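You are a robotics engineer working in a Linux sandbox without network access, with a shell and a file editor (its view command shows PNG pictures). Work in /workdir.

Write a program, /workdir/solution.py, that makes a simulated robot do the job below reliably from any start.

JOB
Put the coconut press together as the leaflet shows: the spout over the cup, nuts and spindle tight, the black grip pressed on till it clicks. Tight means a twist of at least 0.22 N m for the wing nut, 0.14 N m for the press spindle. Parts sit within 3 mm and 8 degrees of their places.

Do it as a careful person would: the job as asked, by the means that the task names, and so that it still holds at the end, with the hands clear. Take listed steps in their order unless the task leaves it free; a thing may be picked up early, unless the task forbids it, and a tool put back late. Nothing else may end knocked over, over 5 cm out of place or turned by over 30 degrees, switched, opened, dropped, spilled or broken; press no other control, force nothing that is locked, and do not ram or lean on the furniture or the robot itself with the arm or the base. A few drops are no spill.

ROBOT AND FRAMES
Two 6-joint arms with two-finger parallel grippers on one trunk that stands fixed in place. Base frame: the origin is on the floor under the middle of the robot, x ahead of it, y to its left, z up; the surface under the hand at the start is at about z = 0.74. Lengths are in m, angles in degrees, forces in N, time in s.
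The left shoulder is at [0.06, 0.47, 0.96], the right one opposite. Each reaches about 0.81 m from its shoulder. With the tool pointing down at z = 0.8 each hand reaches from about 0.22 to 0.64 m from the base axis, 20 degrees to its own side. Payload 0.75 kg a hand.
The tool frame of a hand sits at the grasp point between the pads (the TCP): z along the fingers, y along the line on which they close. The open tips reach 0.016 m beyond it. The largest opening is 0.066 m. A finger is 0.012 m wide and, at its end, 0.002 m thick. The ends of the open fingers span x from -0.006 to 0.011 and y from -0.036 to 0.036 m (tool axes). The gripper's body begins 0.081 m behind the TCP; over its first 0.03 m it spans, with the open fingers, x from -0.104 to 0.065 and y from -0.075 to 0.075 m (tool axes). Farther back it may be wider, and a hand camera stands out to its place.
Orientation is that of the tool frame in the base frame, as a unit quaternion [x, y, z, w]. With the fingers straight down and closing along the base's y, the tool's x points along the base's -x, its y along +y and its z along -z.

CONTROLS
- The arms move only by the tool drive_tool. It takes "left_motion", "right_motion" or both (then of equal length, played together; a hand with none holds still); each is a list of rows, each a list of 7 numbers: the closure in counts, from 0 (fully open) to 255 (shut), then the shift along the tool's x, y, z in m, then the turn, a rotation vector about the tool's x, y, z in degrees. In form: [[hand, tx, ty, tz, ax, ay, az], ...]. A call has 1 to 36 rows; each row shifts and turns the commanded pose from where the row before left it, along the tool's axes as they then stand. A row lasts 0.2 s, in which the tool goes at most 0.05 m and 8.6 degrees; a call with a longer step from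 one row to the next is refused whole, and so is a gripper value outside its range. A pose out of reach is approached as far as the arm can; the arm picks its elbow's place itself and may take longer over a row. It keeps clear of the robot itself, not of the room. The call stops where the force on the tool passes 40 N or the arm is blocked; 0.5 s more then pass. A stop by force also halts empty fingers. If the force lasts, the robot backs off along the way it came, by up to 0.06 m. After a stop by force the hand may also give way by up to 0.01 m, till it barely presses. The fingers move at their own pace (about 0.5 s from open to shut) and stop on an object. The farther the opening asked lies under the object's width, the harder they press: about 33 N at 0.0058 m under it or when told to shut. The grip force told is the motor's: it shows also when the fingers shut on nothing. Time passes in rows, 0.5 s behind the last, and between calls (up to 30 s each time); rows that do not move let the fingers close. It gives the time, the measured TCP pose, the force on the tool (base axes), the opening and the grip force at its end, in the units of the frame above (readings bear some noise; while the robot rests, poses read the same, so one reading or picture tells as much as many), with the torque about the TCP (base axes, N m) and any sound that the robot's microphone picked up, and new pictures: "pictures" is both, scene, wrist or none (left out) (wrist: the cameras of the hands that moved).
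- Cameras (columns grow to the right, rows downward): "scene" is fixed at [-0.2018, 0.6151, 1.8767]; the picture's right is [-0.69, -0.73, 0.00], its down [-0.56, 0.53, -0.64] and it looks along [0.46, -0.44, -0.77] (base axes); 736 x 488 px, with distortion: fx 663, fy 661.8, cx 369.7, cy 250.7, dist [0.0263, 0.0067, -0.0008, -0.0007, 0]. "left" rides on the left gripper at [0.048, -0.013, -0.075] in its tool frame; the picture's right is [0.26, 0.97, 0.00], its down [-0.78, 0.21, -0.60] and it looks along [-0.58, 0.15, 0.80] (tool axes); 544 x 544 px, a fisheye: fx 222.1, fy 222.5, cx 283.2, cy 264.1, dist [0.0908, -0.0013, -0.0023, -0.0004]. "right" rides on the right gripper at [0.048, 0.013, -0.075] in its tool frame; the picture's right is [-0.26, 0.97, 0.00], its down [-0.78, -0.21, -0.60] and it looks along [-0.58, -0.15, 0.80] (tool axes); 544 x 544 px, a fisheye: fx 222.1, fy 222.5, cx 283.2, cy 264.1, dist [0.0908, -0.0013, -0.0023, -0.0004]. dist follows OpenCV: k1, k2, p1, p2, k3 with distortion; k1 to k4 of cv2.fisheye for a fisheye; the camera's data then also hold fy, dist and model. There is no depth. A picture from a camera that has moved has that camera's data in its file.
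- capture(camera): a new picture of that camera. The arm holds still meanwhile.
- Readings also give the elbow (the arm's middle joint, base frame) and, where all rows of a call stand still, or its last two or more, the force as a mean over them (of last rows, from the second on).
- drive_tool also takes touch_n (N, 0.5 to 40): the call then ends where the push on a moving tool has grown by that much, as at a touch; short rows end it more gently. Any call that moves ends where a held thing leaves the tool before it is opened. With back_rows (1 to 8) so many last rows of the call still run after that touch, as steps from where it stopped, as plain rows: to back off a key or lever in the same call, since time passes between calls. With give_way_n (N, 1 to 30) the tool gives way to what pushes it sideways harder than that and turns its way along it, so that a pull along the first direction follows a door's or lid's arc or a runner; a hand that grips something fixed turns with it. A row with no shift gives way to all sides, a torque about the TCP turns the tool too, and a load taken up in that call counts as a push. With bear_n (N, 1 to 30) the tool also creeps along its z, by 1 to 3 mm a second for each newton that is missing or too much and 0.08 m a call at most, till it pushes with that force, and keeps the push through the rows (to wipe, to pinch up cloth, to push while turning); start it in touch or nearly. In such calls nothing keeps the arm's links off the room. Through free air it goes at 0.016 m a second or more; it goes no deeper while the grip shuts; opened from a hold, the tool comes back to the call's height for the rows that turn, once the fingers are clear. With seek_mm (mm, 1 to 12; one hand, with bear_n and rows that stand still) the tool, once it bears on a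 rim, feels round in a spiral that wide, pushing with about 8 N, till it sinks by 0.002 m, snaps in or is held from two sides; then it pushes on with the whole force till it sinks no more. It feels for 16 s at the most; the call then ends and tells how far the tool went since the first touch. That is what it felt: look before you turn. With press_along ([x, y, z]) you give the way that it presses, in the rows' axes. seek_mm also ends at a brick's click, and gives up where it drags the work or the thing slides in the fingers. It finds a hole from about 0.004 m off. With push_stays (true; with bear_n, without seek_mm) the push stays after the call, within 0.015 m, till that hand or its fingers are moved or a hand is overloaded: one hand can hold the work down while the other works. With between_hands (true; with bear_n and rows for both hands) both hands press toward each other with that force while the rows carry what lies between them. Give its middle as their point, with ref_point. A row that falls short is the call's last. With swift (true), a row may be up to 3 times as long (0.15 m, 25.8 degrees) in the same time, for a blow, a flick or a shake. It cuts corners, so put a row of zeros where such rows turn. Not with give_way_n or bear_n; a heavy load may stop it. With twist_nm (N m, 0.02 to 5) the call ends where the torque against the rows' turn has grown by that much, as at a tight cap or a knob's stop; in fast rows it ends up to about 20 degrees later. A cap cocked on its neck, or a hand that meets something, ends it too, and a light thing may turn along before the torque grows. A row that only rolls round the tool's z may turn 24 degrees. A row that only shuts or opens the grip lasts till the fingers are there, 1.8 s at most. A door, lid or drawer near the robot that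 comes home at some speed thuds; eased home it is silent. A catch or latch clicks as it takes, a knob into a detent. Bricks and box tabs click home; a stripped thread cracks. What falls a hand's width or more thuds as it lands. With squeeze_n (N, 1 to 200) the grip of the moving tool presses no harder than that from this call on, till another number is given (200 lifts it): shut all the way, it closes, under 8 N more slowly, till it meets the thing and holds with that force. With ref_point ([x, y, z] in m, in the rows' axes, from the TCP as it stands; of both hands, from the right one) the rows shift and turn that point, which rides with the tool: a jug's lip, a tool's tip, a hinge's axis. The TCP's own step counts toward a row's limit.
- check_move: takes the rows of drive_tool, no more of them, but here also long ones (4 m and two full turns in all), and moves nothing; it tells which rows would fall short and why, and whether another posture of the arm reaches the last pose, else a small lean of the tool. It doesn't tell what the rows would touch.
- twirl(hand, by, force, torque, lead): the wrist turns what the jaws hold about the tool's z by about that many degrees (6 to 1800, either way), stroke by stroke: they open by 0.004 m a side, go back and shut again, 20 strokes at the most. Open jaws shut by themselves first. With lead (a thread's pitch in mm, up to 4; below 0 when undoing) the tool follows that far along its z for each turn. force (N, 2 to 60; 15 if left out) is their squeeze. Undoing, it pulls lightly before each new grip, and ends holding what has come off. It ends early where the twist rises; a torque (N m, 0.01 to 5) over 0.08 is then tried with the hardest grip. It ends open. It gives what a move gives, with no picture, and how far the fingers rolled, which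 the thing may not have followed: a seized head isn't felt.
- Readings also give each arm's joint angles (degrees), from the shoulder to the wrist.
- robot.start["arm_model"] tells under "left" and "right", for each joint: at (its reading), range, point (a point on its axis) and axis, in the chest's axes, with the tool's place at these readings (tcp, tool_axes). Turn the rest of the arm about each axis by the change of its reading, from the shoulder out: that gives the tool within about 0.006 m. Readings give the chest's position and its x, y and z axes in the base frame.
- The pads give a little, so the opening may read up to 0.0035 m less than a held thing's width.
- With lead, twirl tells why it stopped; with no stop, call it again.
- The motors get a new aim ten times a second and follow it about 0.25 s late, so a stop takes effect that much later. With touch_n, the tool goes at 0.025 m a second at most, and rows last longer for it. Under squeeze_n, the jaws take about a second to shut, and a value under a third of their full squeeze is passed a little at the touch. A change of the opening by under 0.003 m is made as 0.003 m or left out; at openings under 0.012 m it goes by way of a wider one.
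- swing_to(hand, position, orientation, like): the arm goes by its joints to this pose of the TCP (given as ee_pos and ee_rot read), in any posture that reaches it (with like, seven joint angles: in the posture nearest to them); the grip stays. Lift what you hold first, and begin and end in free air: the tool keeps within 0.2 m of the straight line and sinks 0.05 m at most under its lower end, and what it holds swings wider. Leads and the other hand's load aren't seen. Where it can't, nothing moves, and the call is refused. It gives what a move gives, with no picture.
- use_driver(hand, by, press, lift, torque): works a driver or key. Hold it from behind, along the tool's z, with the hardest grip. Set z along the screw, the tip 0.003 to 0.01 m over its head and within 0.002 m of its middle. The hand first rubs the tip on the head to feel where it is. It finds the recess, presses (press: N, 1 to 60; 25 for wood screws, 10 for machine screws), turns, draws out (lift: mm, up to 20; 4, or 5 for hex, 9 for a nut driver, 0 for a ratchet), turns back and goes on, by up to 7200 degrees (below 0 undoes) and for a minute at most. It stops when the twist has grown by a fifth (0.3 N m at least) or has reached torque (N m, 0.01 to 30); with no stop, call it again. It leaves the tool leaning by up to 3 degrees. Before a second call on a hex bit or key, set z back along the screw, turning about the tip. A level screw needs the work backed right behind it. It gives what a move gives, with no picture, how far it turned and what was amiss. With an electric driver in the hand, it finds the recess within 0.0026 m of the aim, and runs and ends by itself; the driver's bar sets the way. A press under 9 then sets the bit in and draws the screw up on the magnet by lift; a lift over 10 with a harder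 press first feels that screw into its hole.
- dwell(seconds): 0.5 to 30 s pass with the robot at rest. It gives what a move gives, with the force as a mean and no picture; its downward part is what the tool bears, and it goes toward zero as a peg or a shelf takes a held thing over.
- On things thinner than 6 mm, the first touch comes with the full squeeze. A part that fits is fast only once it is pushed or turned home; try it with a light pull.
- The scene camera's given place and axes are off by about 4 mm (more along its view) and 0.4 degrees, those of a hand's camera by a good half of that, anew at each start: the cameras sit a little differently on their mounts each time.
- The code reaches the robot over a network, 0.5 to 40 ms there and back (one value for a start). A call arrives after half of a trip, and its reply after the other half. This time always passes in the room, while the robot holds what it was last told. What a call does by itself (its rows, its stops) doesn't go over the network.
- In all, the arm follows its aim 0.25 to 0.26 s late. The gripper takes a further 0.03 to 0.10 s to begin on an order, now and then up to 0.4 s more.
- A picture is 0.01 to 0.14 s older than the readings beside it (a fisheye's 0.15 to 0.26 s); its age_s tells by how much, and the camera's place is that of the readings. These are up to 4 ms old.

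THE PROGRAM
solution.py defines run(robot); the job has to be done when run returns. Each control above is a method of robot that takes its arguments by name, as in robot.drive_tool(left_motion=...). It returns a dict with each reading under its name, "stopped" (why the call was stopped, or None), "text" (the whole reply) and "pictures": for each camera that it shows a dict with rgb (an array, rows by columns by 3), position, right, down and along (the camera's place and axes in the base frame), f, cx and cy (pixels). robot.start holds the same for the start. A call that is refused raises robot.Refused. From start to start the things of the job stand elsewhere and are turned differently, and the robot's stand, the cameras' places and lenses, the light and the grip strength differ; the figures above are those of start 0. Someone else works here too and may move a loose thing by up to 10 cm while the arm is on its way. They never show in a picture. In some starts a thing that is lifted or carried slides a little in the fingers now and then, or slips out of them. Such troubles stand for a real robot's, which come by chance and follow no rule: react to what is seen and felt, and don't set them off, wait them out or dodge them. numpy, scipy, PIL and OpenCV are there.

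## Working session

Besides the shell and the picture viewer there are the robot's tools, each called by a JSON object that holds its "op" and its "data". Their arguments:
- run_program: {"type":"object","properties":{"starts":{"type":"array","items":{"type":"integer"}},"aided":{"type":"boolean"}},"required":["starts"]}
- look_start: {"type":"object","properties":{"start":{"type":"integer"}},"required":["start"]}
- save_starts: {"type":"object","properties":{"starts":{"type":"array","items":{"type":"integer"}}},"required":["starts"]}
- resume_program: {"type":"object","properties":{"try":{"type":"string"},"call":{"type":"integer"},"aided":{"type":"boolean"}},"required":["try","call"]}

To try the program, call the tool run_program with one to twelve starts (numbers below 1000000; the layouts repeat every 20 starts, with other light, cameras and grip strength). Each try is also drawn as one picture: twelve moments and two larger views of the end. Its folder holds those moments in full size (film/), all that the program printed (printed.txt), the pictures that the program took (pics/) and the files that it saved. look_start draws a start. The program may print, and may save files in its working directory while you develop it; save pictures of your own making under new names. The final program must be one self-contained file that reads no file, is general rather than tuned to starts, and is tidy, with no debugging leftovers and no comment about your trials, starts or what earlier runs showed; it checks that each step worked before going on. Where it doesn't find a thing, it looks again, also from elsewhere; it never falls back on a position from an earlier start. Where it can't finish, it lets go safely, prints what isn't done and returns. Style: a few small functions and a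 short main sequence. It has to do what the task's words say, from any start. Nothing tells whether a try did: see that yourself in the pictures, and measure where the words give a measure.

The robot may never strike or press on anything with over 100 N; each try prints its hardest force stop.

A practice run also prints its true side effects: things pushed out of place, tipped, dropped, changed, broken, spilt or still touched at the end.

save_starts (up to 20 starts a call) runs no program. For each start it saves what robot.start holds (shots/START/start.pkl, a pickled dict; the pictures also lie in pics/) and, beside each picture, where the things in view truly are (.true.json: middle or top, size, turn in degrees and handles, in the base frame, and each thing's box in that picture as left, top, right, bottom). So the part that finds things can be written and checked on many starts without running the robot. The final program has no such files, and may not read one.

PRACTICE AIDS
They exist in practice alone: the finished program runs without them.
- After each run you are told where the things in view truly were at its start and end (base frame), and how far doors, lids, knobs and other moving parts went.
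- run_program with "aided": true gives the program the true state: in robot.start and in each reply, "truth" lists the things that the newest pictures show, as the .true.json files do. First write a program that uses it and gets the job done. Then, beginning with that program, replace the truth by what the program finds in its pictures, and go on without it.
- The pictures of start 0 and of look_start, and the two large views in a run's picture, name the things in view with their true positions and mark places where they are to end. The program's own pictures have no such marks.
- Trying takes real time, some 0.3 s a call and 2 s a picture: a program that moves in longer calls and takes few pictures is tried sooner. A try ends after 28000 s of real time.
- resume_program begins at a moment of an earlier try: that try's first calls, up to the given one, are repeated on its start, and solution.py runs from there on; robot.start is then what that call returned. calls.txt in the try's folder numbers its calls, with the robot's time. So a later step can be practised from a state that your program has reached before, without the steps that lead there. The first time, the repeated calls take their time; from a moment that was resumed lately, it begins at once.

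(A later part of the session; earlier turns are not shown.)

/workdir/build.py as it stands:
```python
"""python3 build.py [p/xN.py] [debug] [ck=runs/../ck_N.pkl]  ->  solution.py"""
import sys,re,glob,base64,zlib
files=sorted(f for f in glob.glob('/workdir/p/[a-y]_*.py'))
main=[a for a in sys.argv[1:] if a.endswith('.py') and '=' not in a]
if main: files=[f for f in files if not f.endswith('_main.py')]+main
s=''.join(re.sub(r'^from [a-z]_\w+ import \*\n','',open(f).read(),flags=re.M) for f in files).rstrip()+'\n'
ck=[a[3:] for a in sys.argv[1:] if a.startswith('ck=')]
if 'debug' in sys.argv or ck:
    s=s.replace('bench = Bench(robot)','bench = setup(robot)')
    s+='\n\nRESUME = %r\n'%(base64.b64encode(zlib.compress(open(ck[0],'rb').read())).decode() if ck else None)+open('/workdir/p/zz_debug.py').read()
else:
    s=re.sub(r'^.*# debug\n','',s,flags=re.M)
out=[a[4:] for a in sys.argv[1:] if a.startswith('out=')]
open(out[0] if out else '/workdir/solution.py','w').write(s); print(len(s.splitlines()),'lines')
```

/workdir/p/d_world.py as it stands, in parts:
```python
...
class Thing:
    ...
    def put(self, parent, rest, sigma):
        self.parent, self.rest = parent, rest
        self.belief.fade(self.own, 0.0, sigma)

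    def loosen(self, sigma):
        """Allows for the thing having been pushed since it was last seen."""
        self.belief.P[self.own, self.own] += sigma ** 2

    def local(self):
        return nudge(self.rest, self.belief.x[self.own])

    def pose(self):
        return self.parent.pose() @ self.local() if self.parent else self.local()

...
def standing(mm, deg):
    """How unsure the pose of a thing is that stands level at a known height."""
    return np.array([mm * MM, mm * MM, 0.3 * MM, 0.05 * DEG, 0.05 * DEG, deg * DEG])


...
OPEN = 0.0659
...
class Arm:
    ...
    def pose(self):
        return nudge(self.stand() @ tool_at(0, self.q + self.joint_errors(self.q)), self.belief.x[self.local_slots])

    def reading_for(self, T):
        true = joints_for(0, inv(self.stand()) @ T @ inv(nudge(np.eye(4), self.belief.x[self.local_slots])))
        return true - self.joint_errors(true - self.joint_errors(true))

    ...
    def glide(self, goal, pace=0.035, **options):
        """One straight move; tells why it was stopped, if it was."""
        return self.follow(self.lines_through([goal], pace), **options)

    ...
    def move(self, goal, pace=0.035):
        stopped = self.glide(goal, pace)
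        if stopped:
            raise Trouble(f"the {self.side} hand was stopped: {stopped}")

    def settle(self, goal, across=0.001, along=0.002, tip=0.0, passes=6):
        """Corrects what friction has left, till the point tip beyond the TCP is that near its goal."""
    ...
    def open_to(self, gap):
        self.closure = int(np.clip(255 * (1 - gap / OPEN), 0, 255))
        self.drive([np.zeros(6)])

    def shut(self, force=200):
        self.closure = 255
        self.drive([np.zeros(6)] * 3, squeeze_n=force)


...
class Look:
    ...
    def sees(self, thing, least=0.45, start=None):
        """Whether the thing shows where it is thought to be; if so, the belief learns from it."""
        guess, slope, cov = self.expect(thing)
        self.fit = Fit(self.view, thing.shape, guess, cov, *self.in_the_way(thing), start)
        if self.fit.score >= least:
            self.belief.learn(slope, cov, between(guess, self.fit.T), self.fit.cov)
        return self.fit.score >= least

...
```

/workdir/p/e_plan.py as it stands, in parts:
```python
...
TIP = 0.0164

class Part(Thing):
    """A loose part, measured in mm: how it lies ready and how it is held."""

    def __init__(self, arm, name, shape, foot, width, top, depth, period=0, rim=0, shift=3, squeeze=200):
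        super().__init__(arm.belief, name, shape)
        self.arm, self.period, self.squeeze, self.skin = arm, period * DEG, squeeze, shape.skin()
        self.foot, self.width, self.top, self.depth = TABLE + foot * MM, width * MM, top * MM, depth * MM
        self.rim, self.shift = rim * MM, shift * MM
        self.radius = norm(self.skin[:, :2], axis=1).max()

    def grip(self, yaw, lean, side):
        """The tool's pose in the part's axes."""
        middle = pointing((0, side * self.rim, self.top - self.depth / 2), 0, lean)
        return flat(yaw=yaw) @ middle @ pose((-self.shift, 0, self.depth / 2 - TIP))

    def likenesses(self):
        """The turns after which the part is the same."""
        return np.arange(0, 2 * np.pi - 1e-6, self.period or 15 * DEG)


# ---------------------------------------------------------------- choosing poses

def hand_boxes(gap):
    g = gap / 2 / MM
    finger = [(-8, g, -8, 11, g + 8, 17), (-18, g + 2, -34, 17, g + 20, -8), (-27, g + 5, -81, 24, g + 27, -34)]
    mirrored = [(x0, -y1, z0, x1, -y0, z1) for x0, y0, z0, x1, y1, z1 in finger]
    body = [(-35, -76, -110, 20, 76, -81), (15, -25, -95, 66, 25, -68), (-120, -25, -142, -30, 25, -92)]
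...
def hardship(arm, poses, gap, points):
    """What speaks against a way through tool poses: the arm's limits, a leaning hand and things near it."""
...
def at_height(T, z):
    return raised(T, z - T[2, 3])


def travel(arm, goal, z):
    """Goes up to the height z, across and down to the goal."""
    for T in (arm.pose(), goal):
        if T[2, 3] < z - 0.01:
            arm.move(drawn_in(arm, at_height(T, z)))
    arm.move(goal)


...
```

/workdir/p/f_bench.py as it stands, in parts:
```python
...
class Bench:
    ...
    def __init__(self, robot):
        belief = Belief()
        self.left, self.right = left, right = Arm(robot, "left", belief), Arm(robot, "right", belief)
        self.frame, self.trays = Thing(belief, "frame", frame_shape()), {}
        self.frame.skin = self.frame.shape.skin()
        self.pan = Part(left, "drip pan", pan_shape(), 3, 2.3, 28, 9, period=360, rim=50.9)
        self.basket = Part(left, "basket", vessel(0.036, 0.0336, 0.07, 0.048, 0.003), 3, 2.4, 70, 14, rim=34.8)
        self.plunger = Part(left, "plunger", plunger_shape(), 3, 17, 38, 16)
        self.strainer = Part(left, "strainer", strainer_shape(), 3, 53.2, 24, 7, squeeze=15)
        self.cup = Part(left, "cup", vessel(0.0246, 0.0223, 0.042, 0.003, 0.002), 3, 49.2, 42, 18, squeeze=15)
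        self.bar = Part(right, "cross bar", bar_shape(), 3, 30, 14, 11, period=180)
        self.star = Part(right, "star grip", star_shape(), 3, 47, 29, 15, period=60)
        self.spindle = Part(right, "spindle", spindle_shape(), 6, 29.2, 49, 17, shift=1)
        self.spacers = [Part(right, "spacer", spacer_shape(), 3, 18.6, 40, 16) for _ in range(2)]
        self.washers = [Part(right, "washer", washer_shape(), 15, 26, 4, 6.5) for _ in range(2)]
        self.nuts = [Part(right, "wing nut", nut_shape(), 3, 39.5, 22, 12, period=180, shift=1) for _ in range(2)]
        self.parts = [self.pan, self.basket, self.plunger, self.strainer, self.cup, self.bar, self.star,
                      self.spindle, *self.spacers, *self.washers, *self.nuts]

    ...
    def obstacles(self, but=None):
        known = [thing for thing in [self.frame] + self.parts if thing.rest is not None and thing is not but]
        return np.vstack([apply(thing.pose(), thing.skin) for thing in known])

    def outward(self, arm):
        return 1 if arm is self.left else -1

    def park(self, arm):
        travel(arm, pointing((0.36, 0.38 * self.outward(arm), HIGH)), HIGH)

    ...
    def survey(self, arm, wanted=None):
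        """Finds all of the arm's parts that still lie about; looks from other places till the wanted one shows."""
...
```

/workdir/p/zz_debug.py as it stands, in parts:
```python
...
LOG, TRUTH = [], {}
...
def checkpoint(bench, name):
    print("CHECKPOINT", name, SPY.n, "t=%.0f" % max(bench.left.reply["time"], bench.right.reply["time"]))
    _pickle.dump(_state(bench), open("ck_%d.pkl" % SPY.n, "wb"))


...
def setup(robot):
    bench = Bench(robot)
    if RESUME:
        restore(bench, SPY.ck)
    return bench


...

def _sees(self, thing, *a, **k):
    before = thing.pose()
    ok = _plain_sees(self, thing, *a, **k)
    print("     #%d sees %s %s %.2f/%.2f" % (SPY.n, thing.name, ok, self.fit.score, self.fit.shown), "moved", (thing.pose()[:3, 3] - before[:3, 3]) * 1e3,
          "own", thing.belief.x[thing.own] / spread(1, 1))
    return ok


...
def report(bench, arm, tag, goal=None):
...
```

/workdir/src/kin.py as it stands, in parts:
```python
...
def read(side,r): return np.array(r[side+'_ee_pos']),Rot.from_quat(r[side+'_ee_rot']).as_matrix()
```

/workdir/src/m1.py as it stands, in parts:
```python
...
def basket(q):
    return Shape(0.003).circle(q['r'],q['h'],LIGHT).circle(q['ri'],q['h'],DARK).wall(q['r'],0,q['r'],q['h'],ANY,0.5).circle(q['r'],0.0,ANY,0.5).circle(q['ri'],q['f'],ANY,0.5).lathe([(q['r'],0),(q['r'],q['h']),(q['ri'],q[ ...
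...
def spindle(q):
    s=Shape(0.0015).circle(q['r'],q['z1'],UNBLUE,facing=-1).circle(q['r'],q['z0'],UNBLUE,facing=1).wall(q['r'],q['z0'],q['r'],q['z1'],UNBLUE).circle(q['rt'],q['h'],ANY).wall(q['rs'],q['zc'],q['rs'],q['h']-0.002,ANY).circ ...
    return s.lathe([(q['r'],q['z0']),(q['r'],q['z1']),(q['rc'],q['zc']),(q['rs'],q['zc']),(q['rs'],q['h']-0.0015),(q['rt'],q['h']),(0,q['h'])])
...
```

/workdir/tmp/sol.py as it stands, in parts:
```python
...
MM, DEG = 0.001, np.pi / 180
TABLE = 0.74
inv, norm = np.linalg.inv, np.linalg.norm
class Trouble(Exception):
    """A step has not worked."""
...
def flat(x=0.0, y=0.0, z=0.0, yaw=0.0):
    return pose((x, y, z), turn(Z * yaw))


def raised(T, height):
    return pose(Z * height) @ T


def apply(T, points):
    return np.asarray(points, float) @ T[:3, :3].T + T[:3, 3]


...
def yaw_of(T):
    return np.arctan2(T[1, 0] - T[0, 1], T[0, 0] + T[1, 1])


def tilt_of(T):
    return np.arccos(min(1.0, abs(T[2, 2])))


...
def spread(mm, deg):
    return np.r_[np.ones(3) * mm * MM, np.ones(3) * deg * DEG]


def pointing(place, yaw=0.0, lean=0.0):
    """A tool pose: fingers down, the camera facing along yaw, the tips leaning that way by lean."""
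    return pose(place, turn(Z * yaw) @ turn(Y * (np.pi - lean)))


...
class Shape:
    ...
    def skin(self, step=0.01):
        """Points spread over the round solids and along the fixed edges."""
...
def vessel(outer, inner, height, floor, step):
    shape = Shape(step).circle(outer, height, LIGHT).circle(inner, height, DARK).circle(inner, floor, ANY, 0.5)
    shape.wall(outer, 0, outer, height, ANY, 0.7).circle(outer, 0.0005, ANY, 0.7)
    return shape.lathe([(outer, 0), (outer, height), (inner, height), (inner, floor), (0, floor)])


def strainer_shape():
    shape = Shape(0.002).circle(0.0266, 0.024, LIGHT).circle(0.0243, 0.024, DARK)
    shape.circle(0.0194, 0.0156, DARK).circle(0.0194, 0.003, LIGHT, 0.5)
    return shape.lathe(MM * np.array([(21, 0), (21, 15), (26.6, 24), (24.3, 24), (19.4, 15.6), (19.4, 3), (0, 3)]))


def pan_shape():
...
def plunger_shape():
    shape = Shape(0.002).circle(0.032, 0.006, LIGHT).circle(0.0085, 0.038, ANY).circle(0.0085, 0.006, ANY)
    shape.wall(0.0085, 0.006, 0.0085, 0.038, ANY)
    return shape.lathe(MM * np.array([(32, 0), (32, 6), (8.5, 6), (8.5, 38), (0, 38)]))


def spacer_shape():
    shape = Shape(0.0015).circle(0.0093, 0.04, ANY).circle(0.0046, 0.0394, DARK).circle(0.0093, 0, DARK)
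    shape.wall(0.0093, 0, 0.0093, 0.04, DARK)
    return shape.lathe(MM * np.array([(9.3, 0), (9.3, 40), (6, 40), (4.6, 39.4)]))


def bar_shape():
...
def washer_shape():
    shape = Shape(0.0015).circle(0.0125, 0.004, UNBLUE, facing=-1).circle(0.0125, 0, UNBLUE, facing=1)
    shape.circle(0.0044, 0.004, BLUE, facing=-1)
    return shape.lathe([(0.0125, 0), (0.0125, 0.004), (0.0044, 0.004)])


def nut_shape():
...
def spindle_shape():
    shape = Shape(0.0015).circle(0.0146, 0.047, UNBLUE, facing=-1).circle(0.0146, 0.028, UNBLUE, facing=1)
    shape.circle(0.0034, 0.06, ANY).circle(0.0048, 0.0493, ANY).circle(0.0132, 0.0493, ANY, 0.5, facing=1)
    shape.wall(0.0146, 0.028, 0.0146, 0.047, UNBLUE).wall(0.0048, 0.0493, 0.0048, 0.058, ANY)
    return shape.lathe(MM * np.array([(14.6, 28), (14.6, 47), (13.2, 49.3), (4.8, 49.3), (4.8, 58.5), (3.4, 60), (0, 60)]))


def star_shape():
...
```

View /workdir/runs/010_start9/film.png

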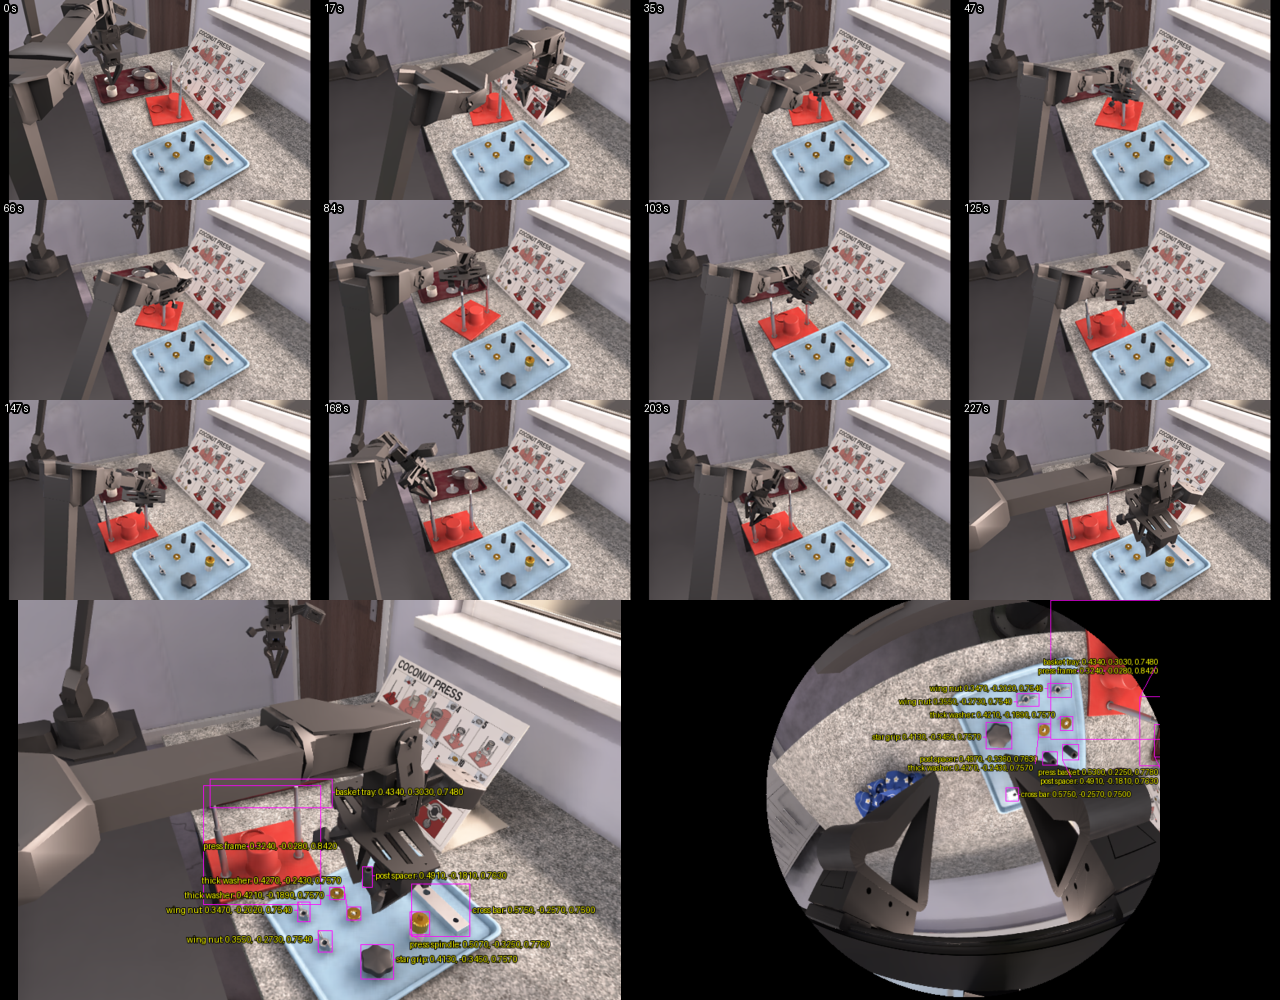

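```bash
cd /workdir
python3 - <<'EOF'
p='/workdir/p/e_plan.py'; s=open(p).read()
a=s.index('class Part(Thing):'); b=s.index('# ---------------------------------------------------------------- choosing poses')
s=s[:a]+'''class Part(Thing):
    """A loose part, measured in mm and degrees: how it lies ready, how it is held and where it goes."""

    def __init__(self, arm, name, shape, foot=3, period=0):
        super().__init__(arm.belief, name, shape)
        self.arm, self.foot, self.period, self.skin = arm, TABLE + foot * MM, period * DEG, shape.skin()
        self.radius = norm(self.skin[:, :2], axis=1).max()

    def held(self, width, top, depth, rim=0, shift=3, yaws=(0,), leans=(0, 10, 20, 30, -10, -20)):
        """The fingers close on that width, their tips that deep under the top; grips are the tool's poses on it."""
        self.width, self.depth = width * MM, depth * MM
        self.grips = [flat(yaw=(yaw - 90 * side) * DEG) @ pointing((0, side * rim * MM, (top - depth / 2) * MM), 0, lean * DEG)
                      @ pose((-shift * MM, 0, self.depth / 2 - TIP))
                      for yaw in yaws for lean in leans for side in (1, -1)]
        return self

    def goes(self, base, place, entry, keyed=False, drop=0):
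        """Its seat lies at a place on the base; it meets that from entry above and is let go from drop above."""
        self.base, self.place, self.entry, self.keyed, self.drop = base, np.array(place) * MM, entry * MM, keyed, drop * MM
        return self

    def likenesses(self, period):
        return [flat(yaw=yaw) for yaw in np.arange(0, 2 * np.pi - 1e-6, period or 15 * DEG)]


'''+s[b:]
open(p,'w').write(s)
p='/workdir/p/f_bench.py'; s=open(p).read()
a=s.index('        self.pan = Part('); b=s.index('        self.parts = [')
s=s[:a]+'''        frame = self.frame
        self.cup = Part(left, "cup", vessel(0.0246, 0.0223, 0.042, 0.003, 0.002)).held(49.2, 42, 16).goes(frame, (0, -54, 8), 6.5)
        self.strainer = Part(left, "strainer", strainer_shape()).held(53.2, 24, 6).goes(self.cup, (0, 0, 25), 17)
        self.pan = Part(left, "drip pan", pan_shape(), period=360).held(2.3, 28, 10, rim=50.9, yaws=range(-65, 250, 10))
        self.pan.goes(frame, (0, 30, 60.2), 10.3, keyed=True)
        self.basket = Part(left, "basket", vessel(0.036, 0.0336, 0.07, 0.048, 0.003)).held(2.4, 70, 14, rim=34.8)
        self.basket.goes(self.pan, (0, 0, 12.3), 16)
        self.plunger = Part(left, "plunger", plunger_shape()).held(17, 38, 16).goes(self.basket, (0, 0, 48), 22)
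        self.spacers = [Part(right, "spacer", spacer_shape()).held(18.6, 40, 16).goes(frame, (x, 30, 133.5), 70.5, drop=2)
                        for x in (-75.3, 75.3)]
        self.bar = Part(right, "cross bar", bar_shape(), period=180).held(30, 14, 11, yaws=[90])
        self.bar.goes(frame, (0, 30, 173.5), 30.5, keyed=True, drop=2)
        self.washers = [Part(right, "washer", washer_shape(), 15).held(26, 4, 6.5).goes(frame, (x, 30, 187.5), 16.5, drop=6)
                        for x in (-75.3, 75.3)]
        self.nuts = [Part(right, "wing nut", nut_shape(), period=180).held(39.5, 22, 10, shift=2, leans=[0])
                     .goes(frame, (x, 30, 191.5), 12.5) for x in (-75.3, 75.3)]
        self.spindle = Part(right, "spindle", spindle_shape(), 6).held(29.2, 49, 15, shift=2, leans=[0])
        self.spindle.goes(self.bar, (0, 0, -14), 28)
        self.star = Part(right, "star grip", star_shape(), period=60).held(47, 29, 12).goes(self.spindle, (0, 0, 49), 11)
'''+s[b:]
open(p,'w').write(s)
EOF
cat > p/h_place.py <<'EOF'
from g_frame import *
# ---------------------------------------------------------------- picking and placing

def level(T):
    return flat(*T[:3, 3], yaw_of(T))


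def seat_of(bench, part):
    """Where the part belongs."""
    return flat(*(part.base.pose()[:3, 3] + bench.frame.pose()[:3, :3] @ part.place), yaw_of(bench.frame.pose()))


def way_to_grip(grasp):
    return [raised(grasp, 0.075), raised(grasp, 0.035), grasp]


def way_to_seat(bench, part, tool):
    """Tool poses from beside the frame to over the seat, and the last one at the seat."""
    frame, over = bench.frame.pose(), raised(tool, max(part.entry, part.depth) + 0.012)
    aside = 0.03 - 0.16 * bench.outward(part.arm) - apply(inv(frame), tool[:3, 3])[1]
    return [at_height(pose(frame[:3, 1] * aside) @ over, max(0.93, over[2, 3] + 0.005)), over, raised(tool, part.drop)]


def easiest(arm, ways, gap, points):
    """The least hardship among ways, and which of them has it."""
    costs = [hardship(arm, way, gap, points) for way in ways]
    return min(costs), int(np.argmin(costs))


def choose_grip(bench, part):
    """The tool's pose on the part, and the part's turn in its seat, that make the whole errand easiest."""
    arm, points, seat = part.arm, bench.obstacles(but=part), seat_of(bench, part)
    takes, turns = part.likenesses(part.period), part.likenesses(part.period * part.keyed)
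    options = []
    for grip in part.grips:
        putting, j = easiest(arm, [way_to_seat(bench, part, seat @ T @ grip) for T in turns], part.width + 0.01, points)
        if putting < np.inf:
            taking, i = easiest(arm, [way_to_grip(level(part.pose()) @ T @ grip) for T in takes], part.width + 0.024, points)
            options.append((putting + taking, takes[i] @ grip, turns[j] @ inv(takes[i])))
    cost, grip, turned = min(options, key=lambda option: option[0], default=(np.inf, 0, 0))
    if cost > 1000:
        raise Trouble(f"the {part.name} cannot be brought to its place")
    print("   grip cost %.1f lean %.0f" % (cost, tilt_of(grip) / DEG), arm.reading_for(part.pose() @ grip) / DEG, arm.reading_for(seat @ turned @ grip) / DEG)  # debug
    return grip, turned


def holds(part):
    return max(part.width - 0.008, 0) <= part.arm.gap < part.width + 0.006


def pick(bench, part, grip):
    """Takes the part up; tells whether it is in the hand."""
    arm = part.arm
    arm.open_to(min(OPEN, part.width + 0.024))
    travel(arm, way_to_grip(level(part.pose()) @ grip)[0], 0.93)
    for stage, unsure in ((1, standing(6, 4)), (2, standing(1, 1))):
        part.loosen(unsure)
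        if not bench.look(arm).sees(part):
            return False
        goal = way_to_grip(level(part.pose()) @ grip)[stage]
        arm.settle(raised(arm.pose(), 0) if stage == 1 else raised(goal, 0.025))
        arm.move(goal, 0.015)
    arm.settle(goal, 0.001, 0.001)
    report(bench, arm, "at grip", goal)  # debug
    arm.shut()
    report(bench, arm, "shut", goal)  # debug
    part.put(arm, inv(arm.pose()) @ part.pose(), spread(2, 3))
    arm.move(raised(arm.pose(), 0.04), 0.012)
    report(bench, arm, "lifted")  # debug
    return bench.look(arm).sees(part)


def look_at_work(bench, part):
    """Sees the frame, the held part and what it goes on in one picture."""
    look = bench.look(part.arm)
    bench.frame.loosen(standing(1, 0.3))
    part.loosen(spread(0.7, 1))
    seen = look.sees(bench.frame, 0.35), look.sees(part)
    if part.base is not bench.frame:
        look.sees(part.base)
    return all(seen)


def tool_for(bench, part, turned, height):
    """The tool's pose that has the held part this high over its seat."""
    return raised(seat_of(bench, part) @ turned, height) @ inv(part.local())


def off_seat(bench, part):
    return part.pose()[:3, 3] - seat_of(bench, part)[:3, 3]


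def bring(bench, part, turned):
    arm = part.arm
    beside, over, _ = way_to_seat(bench, part, tool_for(bench, part, turned, 0))
    travel(arm, beside, beside[2, 3])
    look_at_work(bench, part)
    arm.move(way_to_seat(bench, part, tool_for(bench, part, turned, 0))[1], 0.02)
    for _ in range(2):
        look_at_work(bench, part)
        goal = tool_for(bench, part, turned, part.entry + 0.004)
        arm.move(goal, 0.01)
        arm.settle(goal, 0.0004, 0.0015, part.local()[2, 3])
        print("   off seat", off_seat(bench, part) * 1e3, "tilt %.1f" % (tilt_of(part.pose()) / DEG))  # debug


def insert(bench, part, turned):
    arm = part.arm
    for height in (max(part.drop, part.entry - 0.008), part.drop - 0.001):
        arm.glide(tool_for(bench, part, turned, height), 0.006)
        print("   off seat", off_seat(bench, part) * 1e3, "tilt %.1f" % (tilt_of(part.pose()) / DEG)); report(bench, arm, "down")  # debug
    look_at_work(bench, part)
    print("   off seat", off_seat(bench, part) * 1e3, "tilt %.1f" % (tilt_of(part.pose()) / DEG))  # debug


def let_go(bench, part, turned):
    arm, frame = part.arm, bench.frame
    beside, over, _ = way_to_seat(bench, part, tool_for(bench, part, turned, 0))
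    arm.open_to(min(OPEN, part.width + 0.012))
    part.put(frame, inv(frame.pose()) @ seat_of(bench, part) @ turned, spread(1.5, 1.5))
    arm.move(over, 0.012)
    look = bench.look(arm)
    look.sees(frame, 0.35)
    look.sees(part)
    print("   left at", off_seat(bench, part) * 1e3, "tilt %.1f" % (tilt_of(part.pose()) / DEG))  # debug
    arm.move(beside, 0.02)


def put_on(bench, part):
    print("PART", part.name)  # debug
    grip, turned = choose_grip(bench, part)
    if not pick(bench, part, grip):
        raise Trouble("pick")
    bring(bench, part, turned)
    insert(bench, part, turned)
    let_go(bench, part, turned)
    checkpoint(bench, part.name)  # debug
EOF
cat > p/x6.py <<'EOF'
def run(robot):
    bench = setup(robot)
    bench.left.open_to(OPEN)
    bench.survey(bench.left)
    for part in (bench.cup, bench.strainer, bench.pan, bench.basket, bench.plunger):
        put_on(bench, part)
    bench.park(bench.left)
    checkpoint(bench, "left done")
EOF
python3 - <<'EOF'
p='/workdir/p/zz_debug.py'; s=open(p).read()
s=s.replace('''          "own", thing.belief.x[thing.own] / spread(1, 1))''','''          "own", thing.belief.x[thing.own] / spread(1, 1), _vs_truth(thing))''')
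s=s.replace('''def _sees(self''','''def _vs_truth(thing):
    T, key = thing.pose(), thing.name.split()[-1]
    same = [t for t in TRUTH.get("now", []) if key in t["name"] and "tray" not in t["name"]]
    if not same:
        return ""
    t = min(same, key=lambda t: norm(np.array(t["centre"][:2]) - T[:2, 3]))
    c = np.array([*t["centre"][:2], t["foot_top_z"][0]])
    return "| err %s tilt %.1f true %s" % (((T[:3, 3] - c) * 1e3).round(1), tilt_of(T) / DEG, t["tilt"])


def _sees(self''')
open(p,'w').write(s)
EOF
python3 build.py p/x6.py ck=runs/010_start12/ck_130.pkl; head -c 600 runs/010_start12/calls.txt; tail -3 runs/010_start12/calls.txt | cut -c1-200
```

```text
1398 lines
1 1.6 s drive_tool
2 2.9 s drive_tool
3 6.6 s drive_tool
4 7.4 s drive_tool
5 11.0 s drive_tool
6 11.8 s drive_tool
7 16.5 s drive_tool
8 17.2 s drive_tool
9 18.4 s drive_tool
10 22.0 s drive_tool
11 22.7 s drive_tool
12 25.6 s drive_tool
13 27.0 s drive_tool
14 28.3 s drive_tool
15 29.6 s drive_tool
16 31.0 s drive_tool
17 32.5 s drive_tool
18 34.0 s drive_tool
19 36.0 s drive_tool
20 37.5 s drive_tool
21 39.0 s drive_tool
22 39.8 s drive_tool
23 41.0 s drive_tool
24 43.4 s drive_tool
25 44.1 s drive_tool
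26 45.0 s drive_tool
27 47.0 s drive_tool
28 47.7 s drive_tool
29 50.8 s drive_tool
30 5128 213.4 s drive_tool
129 215.0 s drive_tool
130 218.8 s drive_tool
```

```bash
cd /workdir; sed -i 's/    bench.left.open_to(OPEN)/    bench.find_frame(bench.left, bench.frame.pose()[:2, 3])/' p/x6.py; python3 build.py p/x6.py ck=runs/010_start12/ck_130.pkl
```

```text
1398 lines
```

{"op": "resume_program", "data": {"try": "010_start12", "call": 130, "aided": true}}

```text
start 12: the program ran to its end; ended at 567 s after 198 calls; force stops 0; side effects: none; picture: runs/011_start12/film.png
truly, at the start (base frame, m): press frame middle [0.436, -0.092, 0.842], turned 14.0 degrees; milk cup middle [0.34, 0.172, 0.764], turned -85.0 degrees; milk strainer middle [0.34, 0.288, 0.755], turned -85.0 degrees; drip pan middle [0.507, 0.303, 0.757], turned -85.0 degrees; press basket middle [0.545, 0.182, 0.778], turned -85.0 degrees; plunger middle [0.443, 0.178, 0.762], turned -85.0 degrees; post spacer middle [0.502, -0.312, 0.763], turned -90.0 degrees; post spacer middle [0.502, -0.367, 0.763], turned -90.0 degrees; cross bar middle [0.577, -0.397, 0.75], turned -90.0 degrees; thick washer middle [0.432, -0.313, 0.757], turned -90.0 degrees; thick washer middle [0.432, -0.368, 0.757], turned -90.0 degrees; wing nut middle [0.357, -0.318, 0.754], turned -90.0 degrees; wing nut middle [0.357, -0.39, 0.754], turned -90.0 degrees; press spindle middle [0.503, -0.457, 0.776], turned -90.0 degrees; star grip middle [0.408, -0.468, 0.757], turned -90.0 degrees; fittings tray middle [0.467, -0.398, 0.755], turned -90.0 degrees
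truly, at the end (base frame, m): press frame middle [0.327, -0.053, 0.842], turned 173.0 degrees; milk strainer middle [0.335, -0.002, 0.792], turned -122.0 degrees; drip pan middle [0.325, -0.071, 0.819], turned 172.0 degrees; press basket middle [0.324, -0.084, 0.85], turned -49.0 degrees; plunger middle [0.324, -0.085, 0.882], turned -92.0 degrees; post spacer middle [0.502, -0.312, 0.763], turned -90.0 degrees; post spacer middle [0.502, -0.367, 0.763], turned -90.0 degrees; cross bar middle [0.577, -0.397, 0.75], turned -90.0 degrees; thick washer middle [0.432, -0.313, 0.757], turned -90.0 degrees; thick washer middle [0.432, -0.368, 0.757], turned -90.0 degrees; wing nut middle [0.357, -0.318, 0.754], turned -90.0 degrees; wing nut middle [0.357, -0.39, 0.754], turned -90.0 degrees; press spindle middle [0.503, -0.457, 0.776], turned -90.0 degrees; star grip middle [0.408, -0.468, 0.757], turned -90.0 degrees; fittings tray middle [0.467, -0.398, 0.755], turned -90.0 degrees; basket tray middle [0.439, 0.246, 0.748], turned -85.0 degrees
#304 sees plunger True 0.82/0.67 moved [-0.05  0.03 -0.11] own [ 0.45 -0.12 -0.83  0.12  0.16  0.  ] | err [ 0.6 -2.2  1. ] tilt 1.0 true 1
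     #304 sees basket True 0.56/0.78 moved [-0.34 -0.22 -0.15] own [ 0.28  0.24 -1.44 -0.42  0.22  0.03] | err [ 1.  -1.7 -1.2] tilt 0.4 true 0
     #306 sees frame True 0.68/0.52 moved [ 0.07 -0.44 -0.2 ] own [-6.31 -0.65 -0.73 -0.1   0.08  3.37] | err [ 0.8 -1.7 -0.7] tilt 0.1 true 0
     #306 sees plunger True 0.64/0.68 moved [-0.11 -0.14  0.24] own [ 0.35 -0.26 -0.59 -0.04  0.34  0.  ] | err [ 0.1 -2.2  1.2] tilt 0.4 true 1
     #306 sees basket False 0.00/0.00 moved [0. 0. 0.] own [ 0.3   0.26 -1.4  -0.42  0.22  0.03] | err [ 1.  -2.2 -1.4] tilt 0.4 true 0
   off seat [ 0.83  0.33 23.72] tilt 0.1
     #314 sees frame True 0.64/0.53 moved [-0.06 -0.07 -0.1 ] own [-6.27 -0.58 -0.83 -0.09  0.08  3.38] | err [ 0.7 -1.7 -0.8] tilt 0.1 true 0
     #314 sees plunger True 0.65/0.67 moved [ 0.07  0.24 -0.78] own [ 0.39 -0.02 -1.37  0.14  0.19  0.  ] | err [ 0.8 -1.7 -0.4] tilt 0.2 true 1
     #314 sees basket True 0.64/0.34 moved [-0.37 -0.16  0.18] own [ 0.13  0.3  -1.23 -0.4   0.21  0.07] | err [ 0.6 -2.4 -1.3] tilt 0.4 true 0
   off seat [-0.2   0.32 26.99] tilt 0.3
   off seat [ 1.87 -1.71 21.54] tilt 1.0
#320 down: frame [327.51 -54.85] 172.7 | tcp [325.   -82.9  921.82] gap 16.8 F [-0.1  2.2  1.4] T [ 0.04  0.07 -0.01] aim-q [-0.12  0.11  1.01 -0.45 -0.75  0.26]
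   off seat [ 0.43 -1.54  0.89] tilt 0.5
#321 down: frame [327.51 -54.85] 172.7 | tcp [324.08 -82.8  901.18] gap 16.8 F [0.8 1.2 4.8] T [ 0.13  0.17 -0.09] aim-q [ 0.05  0.24  1.   -0.29 -0.55  0.19]
     #322 sees frame True 0.64/0.47 moved [0.23 0.08 0.2 ] own [-6.3  -0.56 -0.62 -0.06  0.07  3.35] | err [ 0.7 -1.8 -0.6] tilt 0.1 true 0
     #322 sees plunger True 0.79/0.58 moved [-0.16  0.05  0.04] own [ 0.22  0.01 -1.33  0.24  0.53  0.01] | err [-0.  -2.  -0.5] tilt 0.5 true 0
     #322 sees basket True 0.63/0.50 moved [ 0.49 -0.86  0.07] own [ 0.01  0.05 -1.23 -0.26  0.19  0.06] | err [ 0.3 -2.2 -1. ] tilt 0.3 true 0
   off seat [-0.26 -0.82  0.51] tilt 0.6
     #325 sees frame True 0.65/0.51 moved [-0.06  0.14 -0.02] own [-6.7  -0.14 -0.61  0.    0.09  3.42] | err [ 1.1 -2.2 -0.6] tilt 0.1 true 0
     #325 sees plunger True 0.80/0.82 moved [-0.2  -1.21  1.09] own [-0.04 -1.22  1.09 -0.75  0.49 -0.  ] | err [-0.  -2.2  0.1] tilt 0.9 true 0
   left at [-0.22 -1.17  1.09] tilt 0.9
CHECKPOINT plunger 326 t=559
CHECKPOINT left done 328 t=567
calls 328 cpu 14
```

```bash
cd /workdir; cat runs/011_start12/printed.txt | sed 's/own \[[^]]*\]//; s/aim-q \[[^]]*\]//; s/frame \[[^]]*\] [0-9.-]* |//' | cut -c1-190
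```

```text
     #132 sees frame True 0.62/1.00 moved [-0.06  0.09 -0.  ]  | err [ 2.1 -5.1  0.1] tilt 0.0 true 0
     spot drip pan [521.51 302.58] 0.49 True
     spot basket [546.5  180.45] 0.57 True
     spot plunger [444.8  176.82] 0.84 True
     spot strainer [343.41 285.54] 0.66 True
     spot cup [342.5 170.5] 0.79 True
PART cup
   grip cost 0.0 lean 0 [-46.43  27.67 106.51  -2.    45.19  41.59] [ -59.13   48.94   63.77   -1.93   66.64 -143.8 ]
     #138 sees cup True 0.86/1.00 moved [ 0.07 -1.63 -0.11]  | err [ 2.6 -3.1 -0.1] tilt 0.0 true 0
     #140 sees cup True 0.86/1.00 moved [-1.17  0.72 -0.15]  | err [ 1.4 -2.4 -0.3] tilt 0.0 true 0
#146 at grip:  tcp [341.86 167.22 785.25] gap 65.9 F [ 0.5 -1.  -0.8] T [ 0.02 -0.02  0.  ]  miss [0.46 0.63 0.11] [-0.47 -0.09  0.34]
#147 shut:  tcp [342.26 167.11 785.75] gap 48.1 F [-0.5  0.1  0.1] T [ 0.01 -0.02  0.01]  miss [0.86 0.52 0.61] [-0.55 -0.17  0.25]
#148 lifted:  tcp [341.28 168.04 824.96] gap 48.1 F [-0.2 -0.7 -1.6] T [-0.05 -0.06  0.  ] 
     #149 sees cup True 0.70/1.00 moved [ 1.16 -0.5  -0.23]  | err [ 1.7 -3.1  0. ] tilt 0.2 true 0
     #153 sees frame True 0.68/0.45 moved [ 0.2  -0.03  0.08]  | err [ 1.6 -4.2  0.2] tilt 0.0 true 0
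     #153 sees cup True 0.68/1.00 moved [-0.09 -0.12  0.18]  | err [ 0.4 -3.8 -2.7] tilt 0.5 true 0
     #155 sees frame True 0.56/0.40 moved [-1.33  1.25  0.01]  | err [ 0.2 -2.9  0.2] tilt 0.0 true 0
     #155 sees cup True 0.67/1.00 moved [ 0.04  0.1  -0.13]  | err [-0.4 -2.7 -2. ] tilt 0.1 true 0
   off seat [-0.08  0.43 11.36] tilt 0.4
     #163 sees frame True 0.54/0.35 moved [ 0.04 -0.07 -0.07]  | err [ 0.3 -3.   0.1] tilt 0.0 true 0
     #163 sees cup True 0.65/1.00 moved [ 0.01 -0.02  0.01]  | err [ 0.1 -2.1 -2.1] tilt 0.6 true 1
   off seat [-0.06 -0.05  9.2 ] tilt 0.4
   off seat [ 0.27 -1.27  1.36] tilt 0.3
#170 down:  tcp [334.93  -1.45 792.62] gap 48.1 F [-0.9  1.6 11.8] T [ 0.1  -0.06 -0.02] 
   off seat [ 0.27 -1.25  1.38] tilt 0.2
#171 down:  tcp [334.74  -1.47 792.65] gap 48.1 F [-2.1  3.1 10.3] T [-0.04  0.07  0.02] 
     #172 sees frame True 0.52/0.34 moved [ 0.2   0.05 -0.03]  | err [ 0.5 -2.9  0.1] tilt 0.0 true 0
     #172 sees cup True 0.65/1.00 moved [0.07 0.06 0.13]  | err [-0.5 -2.6 -2.4] tilt 0.2 true 0
   off seat [ 0.1  -1.21  1.57] tilt 0.2
     #175 sees frame True 0.56/0.38 moved [-0.21  0.09  0.04]  | err [ 0.3 -2.8  0.1] tilt 0.0 true 0
     #175 sees cup True 0.77/1.00 moved [-0.07 -0.89  1.41]  | err [-0.9 -2.2 -2.5] tilt 0.5 true 0
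   left at [-0.06 -0.88  1.4 ] tilt 0.5
CHECKPOINT cup 176 t=302
PART strainer
   grip cost 7.5 lean 0 [ -31.78   19.78  124.8    -2.43   34.77 -123.37] [ -59.     47.46   63.52   -2.27   68.21 -113.5 ]
     #180 sees strainer True 0.67/1.00 moved [-1.15 -0.71  0.05]  | err [ 2.3 -3.2  0.1] tilt 0.0 true 0
     #182 sees strainer True 0.63/1.00 moved [-0.53 -0.02 -0.11]  | err [ 1.7 -3.2 -0.1] tilt 0.0 true 0
#185 at grip:  tcp [342.   287.19 777.21] gap 65.9 F [ 1.7 -1.5 -1.1] T [ 0.03 -0.01 -0.04]  miss [ 0.27 -0.62 -0.13] [ 0.03  0.51 -0.43]
#186 shut:  tcp [342.2  287.79 777.52] gap 52.7 F [ 1.6 -1.1 -0.7] T [0.04 0.07 0.  ]  miss [ 0.47 -0.02  0.18] [ 0.03  0.5  -0.35]
#187 lifted:  tcp [342.91 288.23 817.36] gap 52.7 F [-0.5  0.4 -2.2] T [-0.08 -0.05  0.01] 
     #188 sees strainer True 0.55/1.00 moved [ 0.54  1.05 -0.12]  | err [ 1.3 -2.8 -0.5] tilt 0.2 true 0
     #191 sees frame True 0.78/0.35 moved [0.14 0.2  0.21]  | err [ 0.3 -2.4  0.4] tilt 0.0 true 0
     #191 sees strainer True 0.60/1.00 moved [-0.07 -0.07  0.14]  | err [-1.1 -1.9 -1.6] tilt 0.7 true 0
     #191 sees cup True 0.77/1.00 moved [ 0.52 -0.34  0.12]  | err [-0.5 -2.1 -2.2] tilt 0.4 true 0
     #193 sees frame True 0.59/0.44 moved [-0.61  0.45 -0.05]  | err [ 0.  -2.   0.3] tilt 0.1 true 0
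     #193 sees strainer True 0.53/1.00 moved [-0.06  0.05  0.08]  | err [-0.8 -2.  -1.8] tilt 0.2 true 0
     #193 sees cup True 0.66/0.44 moved [0.12 0.07 0.05]  | err [-0.9 -1.6 -2.2] tilt 0.6 true 0
   off seat [ 0.63 -0.91 22.96] tilt 0.5
     #201 sees frame True 0.57/0.43 moved [-0.17  0.04 -0.04]  | err [-0.1 -2.   0.3] tilt 0.1 true 0
     #201 sees strainer True 0.52/1.00 moved [-0.03 -0.03  0.  ]  | err [-1.2 -1.6 -1. ] tilt 0.4 true 1
     #201 sees cup True 0.61/0.42 moved [0.09 0.07 0.07]  | err [-1.1 -1.5 -2.1] tilt 0.7 true 0
   off seat [ 0.52 -0.99 20.81] tilt 0.5
   off seat [0.63 0.55 6.26] tilt 0.2
#209 down:  tcp [335.56  -0.26 815.62] gap 52.7 F [-1.3  3.8 -0.3] T [-0.09 -0.01  0.03] 
   off seat [ 0.45 -2.07  3.11] tilt 0.5
#210 down:  tcp [335.48  -2.45 812.44] gap 52.7 F [ 0.1  2.1 11.1] T [ 0.28  0.21 -0.03] 
     #211 sees frame True 0.54/0.41 moved [ 0.08 -0.45 -0.03]  | err [-0.  -2.5  0.3] tilt 0.0 true 0
     #211 sees strainer True 0.53/1.00 moved [-0.03  0.32  0.22]  | err [-0.7 -2.2 -1.9] tilt 0.3 true 0
     #211 sees cup True 0.72/0.16 moved [0.18 0.14 0.07]  | err [-0.9 -1.7 -2.1] tilt 0.7 true 0
   off seat [ 0.19 -1.55  3.18] tilt 0.3
     #214 sees frame True 0.59/0.44 moved [-0.23  0.24  0.06]  | err [-0.2 -2.1  0.3] tilt 0.1 true 0
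     #214 sees strainer True 0.61/1.00 moved [ 0.13 -1.13  3.12]  | err [-1.  -1.6 -1.9] tilt 0.4 true 0
   left at [ 0.11 -1.1   3.11] tilt 0.4
CHECKPOINT strainer 215 t=361
PART drip pan
   grip cost 5.6 lean 10 [ -22.44   32.57  100.85   -9.6    37.21 -149.47] [-60.23  50.    54.09 -12.52  75.64 -87.41]
     #219 sees drip pan True 0.79/0.75 moved [-1.12  0.64 -0.08]  | err [13.4  0.2 -0.1] tilt 0.0 true 0
     #221 sees drip pan True 0.75/0.71 moved [-0.38  0.11 -0.08]  | err [13.   0.3 -0.2] tilt 0.0 true 0
#223 at grip:  tcp [475.91 275.54 775.61] gap 26.7 F [ 0.1 -0.9  2.1] T [ 0.05  0.09 -0.03]  miss [-0.77 -0.63 -0.95] [-0.35  0.01  0.07]
#224 shut:  tcp [475.9  275.73 775.51] gap 1.5 F [0.  0.7 3.3] T [ 0.02 -0.02 -0.02]  miss [-0.78 -0.44 -1.05] [-0.33  0.1   0.28]
#225 lifted:  tcp [473.32 277.18 811.4 ] gap 1.5 F [ 0.2 -0.1 -4.2] T [-0.12 -0.03  0.02] 
     #226 sees drip pan True 0.60/0.67 moved [-1.02 -1.37  0.34]  | err [12.2 -0.3  2.1] tilt 1.7 true 1
     #229 sees frame True 0.67/0.34 moved [ 0.58 -0.32 -0.09]  | err [ 0.5 -2.4  0.4] tilt 0.0 true 0
     #229 sees drip pan True 0.62/0.67 moved [-0.23 -0.31 -0.64]  | err [ -2.1 -14.5   1. ] tilt 0.9 true 1
     #231 sees frame True 0.77/0.39 moved [-0.48  0.84 -0.2 ]  | err [ 0.1 -1.6  0.2] tilt 0.0 true 0
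     #231 sees drip pan True 0.54/0.67 moved [-0.01 -0.04 -0.08]  | err [ -1.7 -14.2  -0.9] tilt 0.3 true 0
   off seat [-1.95  1.13 11.93] tilt 0.4
     #239 sees frame True 0.74/0.39 moved [-0.07  0.22 -0.  ]  | err [-0.  -1.4  0.2] tilt 0.0 true 0
     #239 sees drip pan True 0.54/0.67 moved [ 0.03 -0.06 -0.08]  | err [ -1.7 -14.3  -0.7] tilt 0.2 true 0
   off seat [-0.24  0.03 14.34] tilt 0.3
   off seat [ 0.68 -0.7   7.01] tilt 0.3
#241 down:  tcp [306.38 -36.72 839.87] gap 1.5 F [-1.3  2.6  1.3] T [0.06 0.07 0.04] 
   off seat [-0.13 -0.83  3.29] tilt 0.3
#242 down:  tcp [305.76 -36.78 836.16] gap 1.5 F [-2.5  5.8  6.2] T [ 0.11 -0.07 -0.07] 
     #243 sees frame True 0.72/0.39 moved [ 0.06 -0.04 -0.12]  | err [ 0.  -1.4  0.1] tilt 0.0 true 0
     #243 sees drip pan True 0.56/0.67 moved [ 0.04 -0.07  0.32]  | err [ -1.9 -13.9  -0. ] tilt 0.6 true 1
   off seat [-0.17 -0.77  3.7 ] tilt 0.6
     #246 sees frame True 0.74/0.36 moved [-0.01 -0.09  0.07]  | err [ 0.  -1.5  0.1] tilt 0.0 true 0
     #246 sees drip pan True 0.54/0.72 moved [-0.11 -0.83  3.14]  | err [ -1.9 -14.1  -1.5] tilt 0.5 true 0
   left at [-0.11 -0.83  3.13] tilt 0.5
CHECKPOINT drip pan 247 t=416
PART basket
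   grip cost 1.1 lean 10 [ -24.88   48.99   60.37   -8.65   61.94 -144.27] [-64.2   46.84  49.91   4.78  75.12 134.77]
     #251 sees basket True 0.76/0.84 moved [-1.06  0.7  -0.03]  | err [ 0.4 -0.9 -0. ] tilt 0.0 true 0
     #253 sees basket True 0.68/0.81 moved [-0.37 -0.08 -0.05]  | err [ 0.1 -0.9 -0.1] tilt 0.0 true 0
#256 at grip:  tcp [573.11 202.49 814.6 ] gap 26.5 F [ 0.3 -0.3  0.9] T [0.03 0.07 0.  ]  miss [ 0.19  0.06 -0.06] [-0.16  0.37  0.3 ]
#257 shut:  tcp [572.83 202.3  814.22] gap 2.7 F [-1.8  1.4  3.8] T [-0.11 -0.08 -0.01]  miss [-0.09 -0.14 -0.44] [-0.12  0.22  0.3 ]
#258 lifted:  tcp [569.37 204.6  843.89] gap 2.7 F [ 1.2 -1.  -4.3] T [-0.02 -0.15  0.04] 
     #259 sees basket True 0.72/0.62 moved [ 0.62 -1.   -0.74]  | err [-0.7 -0.9  0.5] tilt 0.7 true 1
     #264 sees frame True 0.64/0.47 moved [ 0.66 -0.5  -0.08]  | err [ 0.7 -2.   0.1] tilt 0.0 true 0
     #264 sees basket True 0.61/0.63 moved [ 2.21 -0.54 -1.73]  | err [ 2.1 -3.1  2.1] tilt 3.4 true 4
     #264 sees drip pan True 0.55/0.58 moved [0.1  0.13 0.19]  | err [ -1.1 -14.5  -1.4] tilt 0.3 true 0
     #266 sees frame True 0.62/0.43 moved [-0.05  0.55 -0.05]  | err [ 0.8 -1.4  0.1] tilt 0.1 true 0
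     #266 sees basket True 0.57/0.62 moved [ 0.1  -0.08 -0.22]  | err [ 0.8 -2.  -0.9] tilt 0.7 true 1
     #266 sees drip pan True 0.75/0.46 moved [ 0.33 -0.29 -0.09]  | err [ -1.  -14.2  -1.5] tilt 0.4 true 0
   off seat [ 0.24 -0.19 19.21] tilt 0.3
     #270 sees frame True 0.63/0.41 moved [-0.29  0.4   0.08]  | err [ 0.6 -1.1  0.2] tilt 0.1 true 0
     #270 sees basket True 0.59/0.62 moved [ 0.09 -0.05 -0.05]  | err [ 0.4 -1.5 -1. ] tilt 0.3 true 0
     #270 sees drip pan True 0.71/0.47 moved [ 0.2  -0.21 -0.01]  | err [ -1.1 -14.   -1.4] tilt 0.4 true 0
   off seat [ 0.02  0.17 20.49] tilt 0.2
   off seat [ 0.03 -0.86  9.39] tilt 0.2
#277 down:  tcp [332.73 -51.58 899.24] gap 2.7 F [-0.7 -1.  -1. ] T [ 0.14  0.02 -0.01] 
   off seat [-0.63  0.67 -0.65] tilt 0.2
#278 down:  tcp [332.3  -50.2  889.24] gap 2.7 F [-1.2  2.3 -1.4] T [ 0.02 -0.12 -0.01] 
     #279 sees frame True 0.61/0.39 moved [-0.39  0.34 -0.1 ]  | err [ 0.4 -0.9  0. ] tilt 0.1 true 0
     #279 sees basket True 0.61/0.62 moved [ 0.15 -0.34 -0.09]  | err [ 0.4 -1.6 -1.9] tilt 0.3 true 0
     #279 sees drip pan True 0.63/0.47 moved [ 0.13 -0.12  0.06]  | err [ -1.4 -13.8  -1.4] tilt 0.3 true 0
   off seat [-0.17  0.18 -0.75] tilt 0.3
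     #282 sees frame True 0.61/0.44 moved [-0.01 -0.02  0.03]  | err [ 0.4 -1.   0.1] tilt 0.1 true 0
     #282 sees basket True 0.63/0.78 moved [ 0.12  0.49 -1.37]  | err [ 0.7 -1.3 -0.5] tilt 0.2 true 0
   left at [ 0.12  0.49 -1.35] tilt 0.2
CHECKPOINT basket 283 t=484
PART plunger
   grip cost 7.6 lean 20 [ -28.93   34.92   97.93  -30.03   39.83 -100.34] [ -59.88   44.28   54.17  -15.34   65.14 -140.5 ]
     #288 sees plunger True 0.76/0.94 moved [-1.53  0.57  0.43]  | err [ 0.3 -0.6  0.4] tilt 0.0 true 0
     #290 sees plunger True 0.81/0.92 moved [-0.33  0.33 -0.17]  | err [-0.1 -0.3  0.3] tilt 0.0 true 0
#298 at grip:  tcp [442.97 181.34 780.5 ] gap 40.7 F [-0.5  0.5  0.8] T [ 0.   -0.02 -0.02]  miss [ 0.03 -2.07  0.38] [0.19 0.24 0.23]
#299 shut:  tcp [443.07 181.44 780.5 ] gap 16.8 F [-1.7  1.9  1.3] T [0.   0.01 0.03]  miss [ 0.13 -1.97  0.38] [0.19 0.24 0.23]
#300 lifted:  tcp [441.36 182.89 817.5 ] gap 16.8 F [ 0.5 -0.1 -2.6] T [-0.01 -0.04  0.02] 
     #301 sees plunger True 0.85/0.67 moved [ 0.51 -0.13 -0.74]  | err [-0.5  0.  -0.2] tilt 0.7 true 0
     #304 sees frame True 0.69/0.61 moved [ 0.57 -0.03 -0.19]  | err [ 1.  -1.2 -0.5] tilt 0.1 true 0
     #304 sees plunger True 0.82/0.67 moved [-0.05  0.03 -0.11]  | err [ 0.6 -2.2  1. ] tilt 1.0 true 1
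     #304 sees basket True 0.56/0.78 moved [-0.34 -0.22 -0.15]  | err [ 1.  -1.7 -1.2] tilt 0.4 true 0
     #306 sees frame True 0.68/0.52 moved [ 0.07 -0.44 -0.2 ]  | err [ 0.8 -1.7 -0.7] tilt 0.1 true 0
     #306 sees plunger True 0.64/0.68 moved [-0.11 -0.14  0.24]  | err [ 0.1 -2.2  1.2] tilt 0.4 true 1
     #306 sees basket False 0.00/0.00 moved [0. 0. 0.]  | err [ 1.  -2.2 -1.4] tilt 0.4 true 0
   off seat [ 0.83  0.33 23.72] tilt 0.1
     #314 sees frame True 0.64/0.53 moved [-0.06 -0.07 -0.1 ]  | err [ 0.7 -1.7 -0.8] tilt 0.1 true 0
     #314 sees plunger True 0.65/0.67 moved [ 0.07  0.24 -0.78]  | err [ 0.8 -1.7 -0.4] tilt 0.2 true 1
     #314 sees basket True 0.64/0.34 moved [-0.37 -0.16  0.18]  | err [ 0.6 -2.4 -1.3] tilt 0.4 true 0
   off seat [-0.2   0.32 26.99] tilt 0.3
   off seat [ 1.87 -1.71 21.54] tilt 1.0
#320 down:  tcp [325.   -82.9  921.82] gap 16.8 F [-0.1  2.2  1.4] T [ 0.04  0.07 -0.01] 
   off seat [ 0.43 -1.54  0.89] tilt 0.5
#321 down:  tcp [324.08 -82.8  901.18] gap 16.8 F [0.8 1.2 4.8] T [ 0.13  0.17 -0.09] 
     #322 sees frame True 0.64/0.47 moved [0.23 0.08 0.2 ]  | err [ 0.7 -1.8 -0.6] tilt 0.1 true 0
     #322 sees plunger True 0.79/0.58 moved [-0.16  0.05  0.04]  | err [-0.  -2.  -0.5] tilt 0.5 true 0
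     #322 sees basket True 0.63/0.50 moved [ 0.49 -0.86  0.07]  | err [ 0.3 -2.2 -1. ] tilt 0.3 true 0
   off seat [-0.26 -0.82  0.51] tilt 0.6
     #325 sees frame True 0.65/0.51 moved [-0.06  0.14 -0.02]  | err [ 1.1 -2.2 -0.6] tilt 0.1 true 0
     #325 sees plunger True 0.80/0.82 moved [-0.2  -1.21  1.09]  | err [-0.  -2.2  0.1] tilt 0.9 true 0
   left at [-0.22 -1.17  1.09] tilt 0.9
CHECKPOINT plunger 326 t=559
CHECKPOINT left done 328 t=567
calls 328 cpu 14
```

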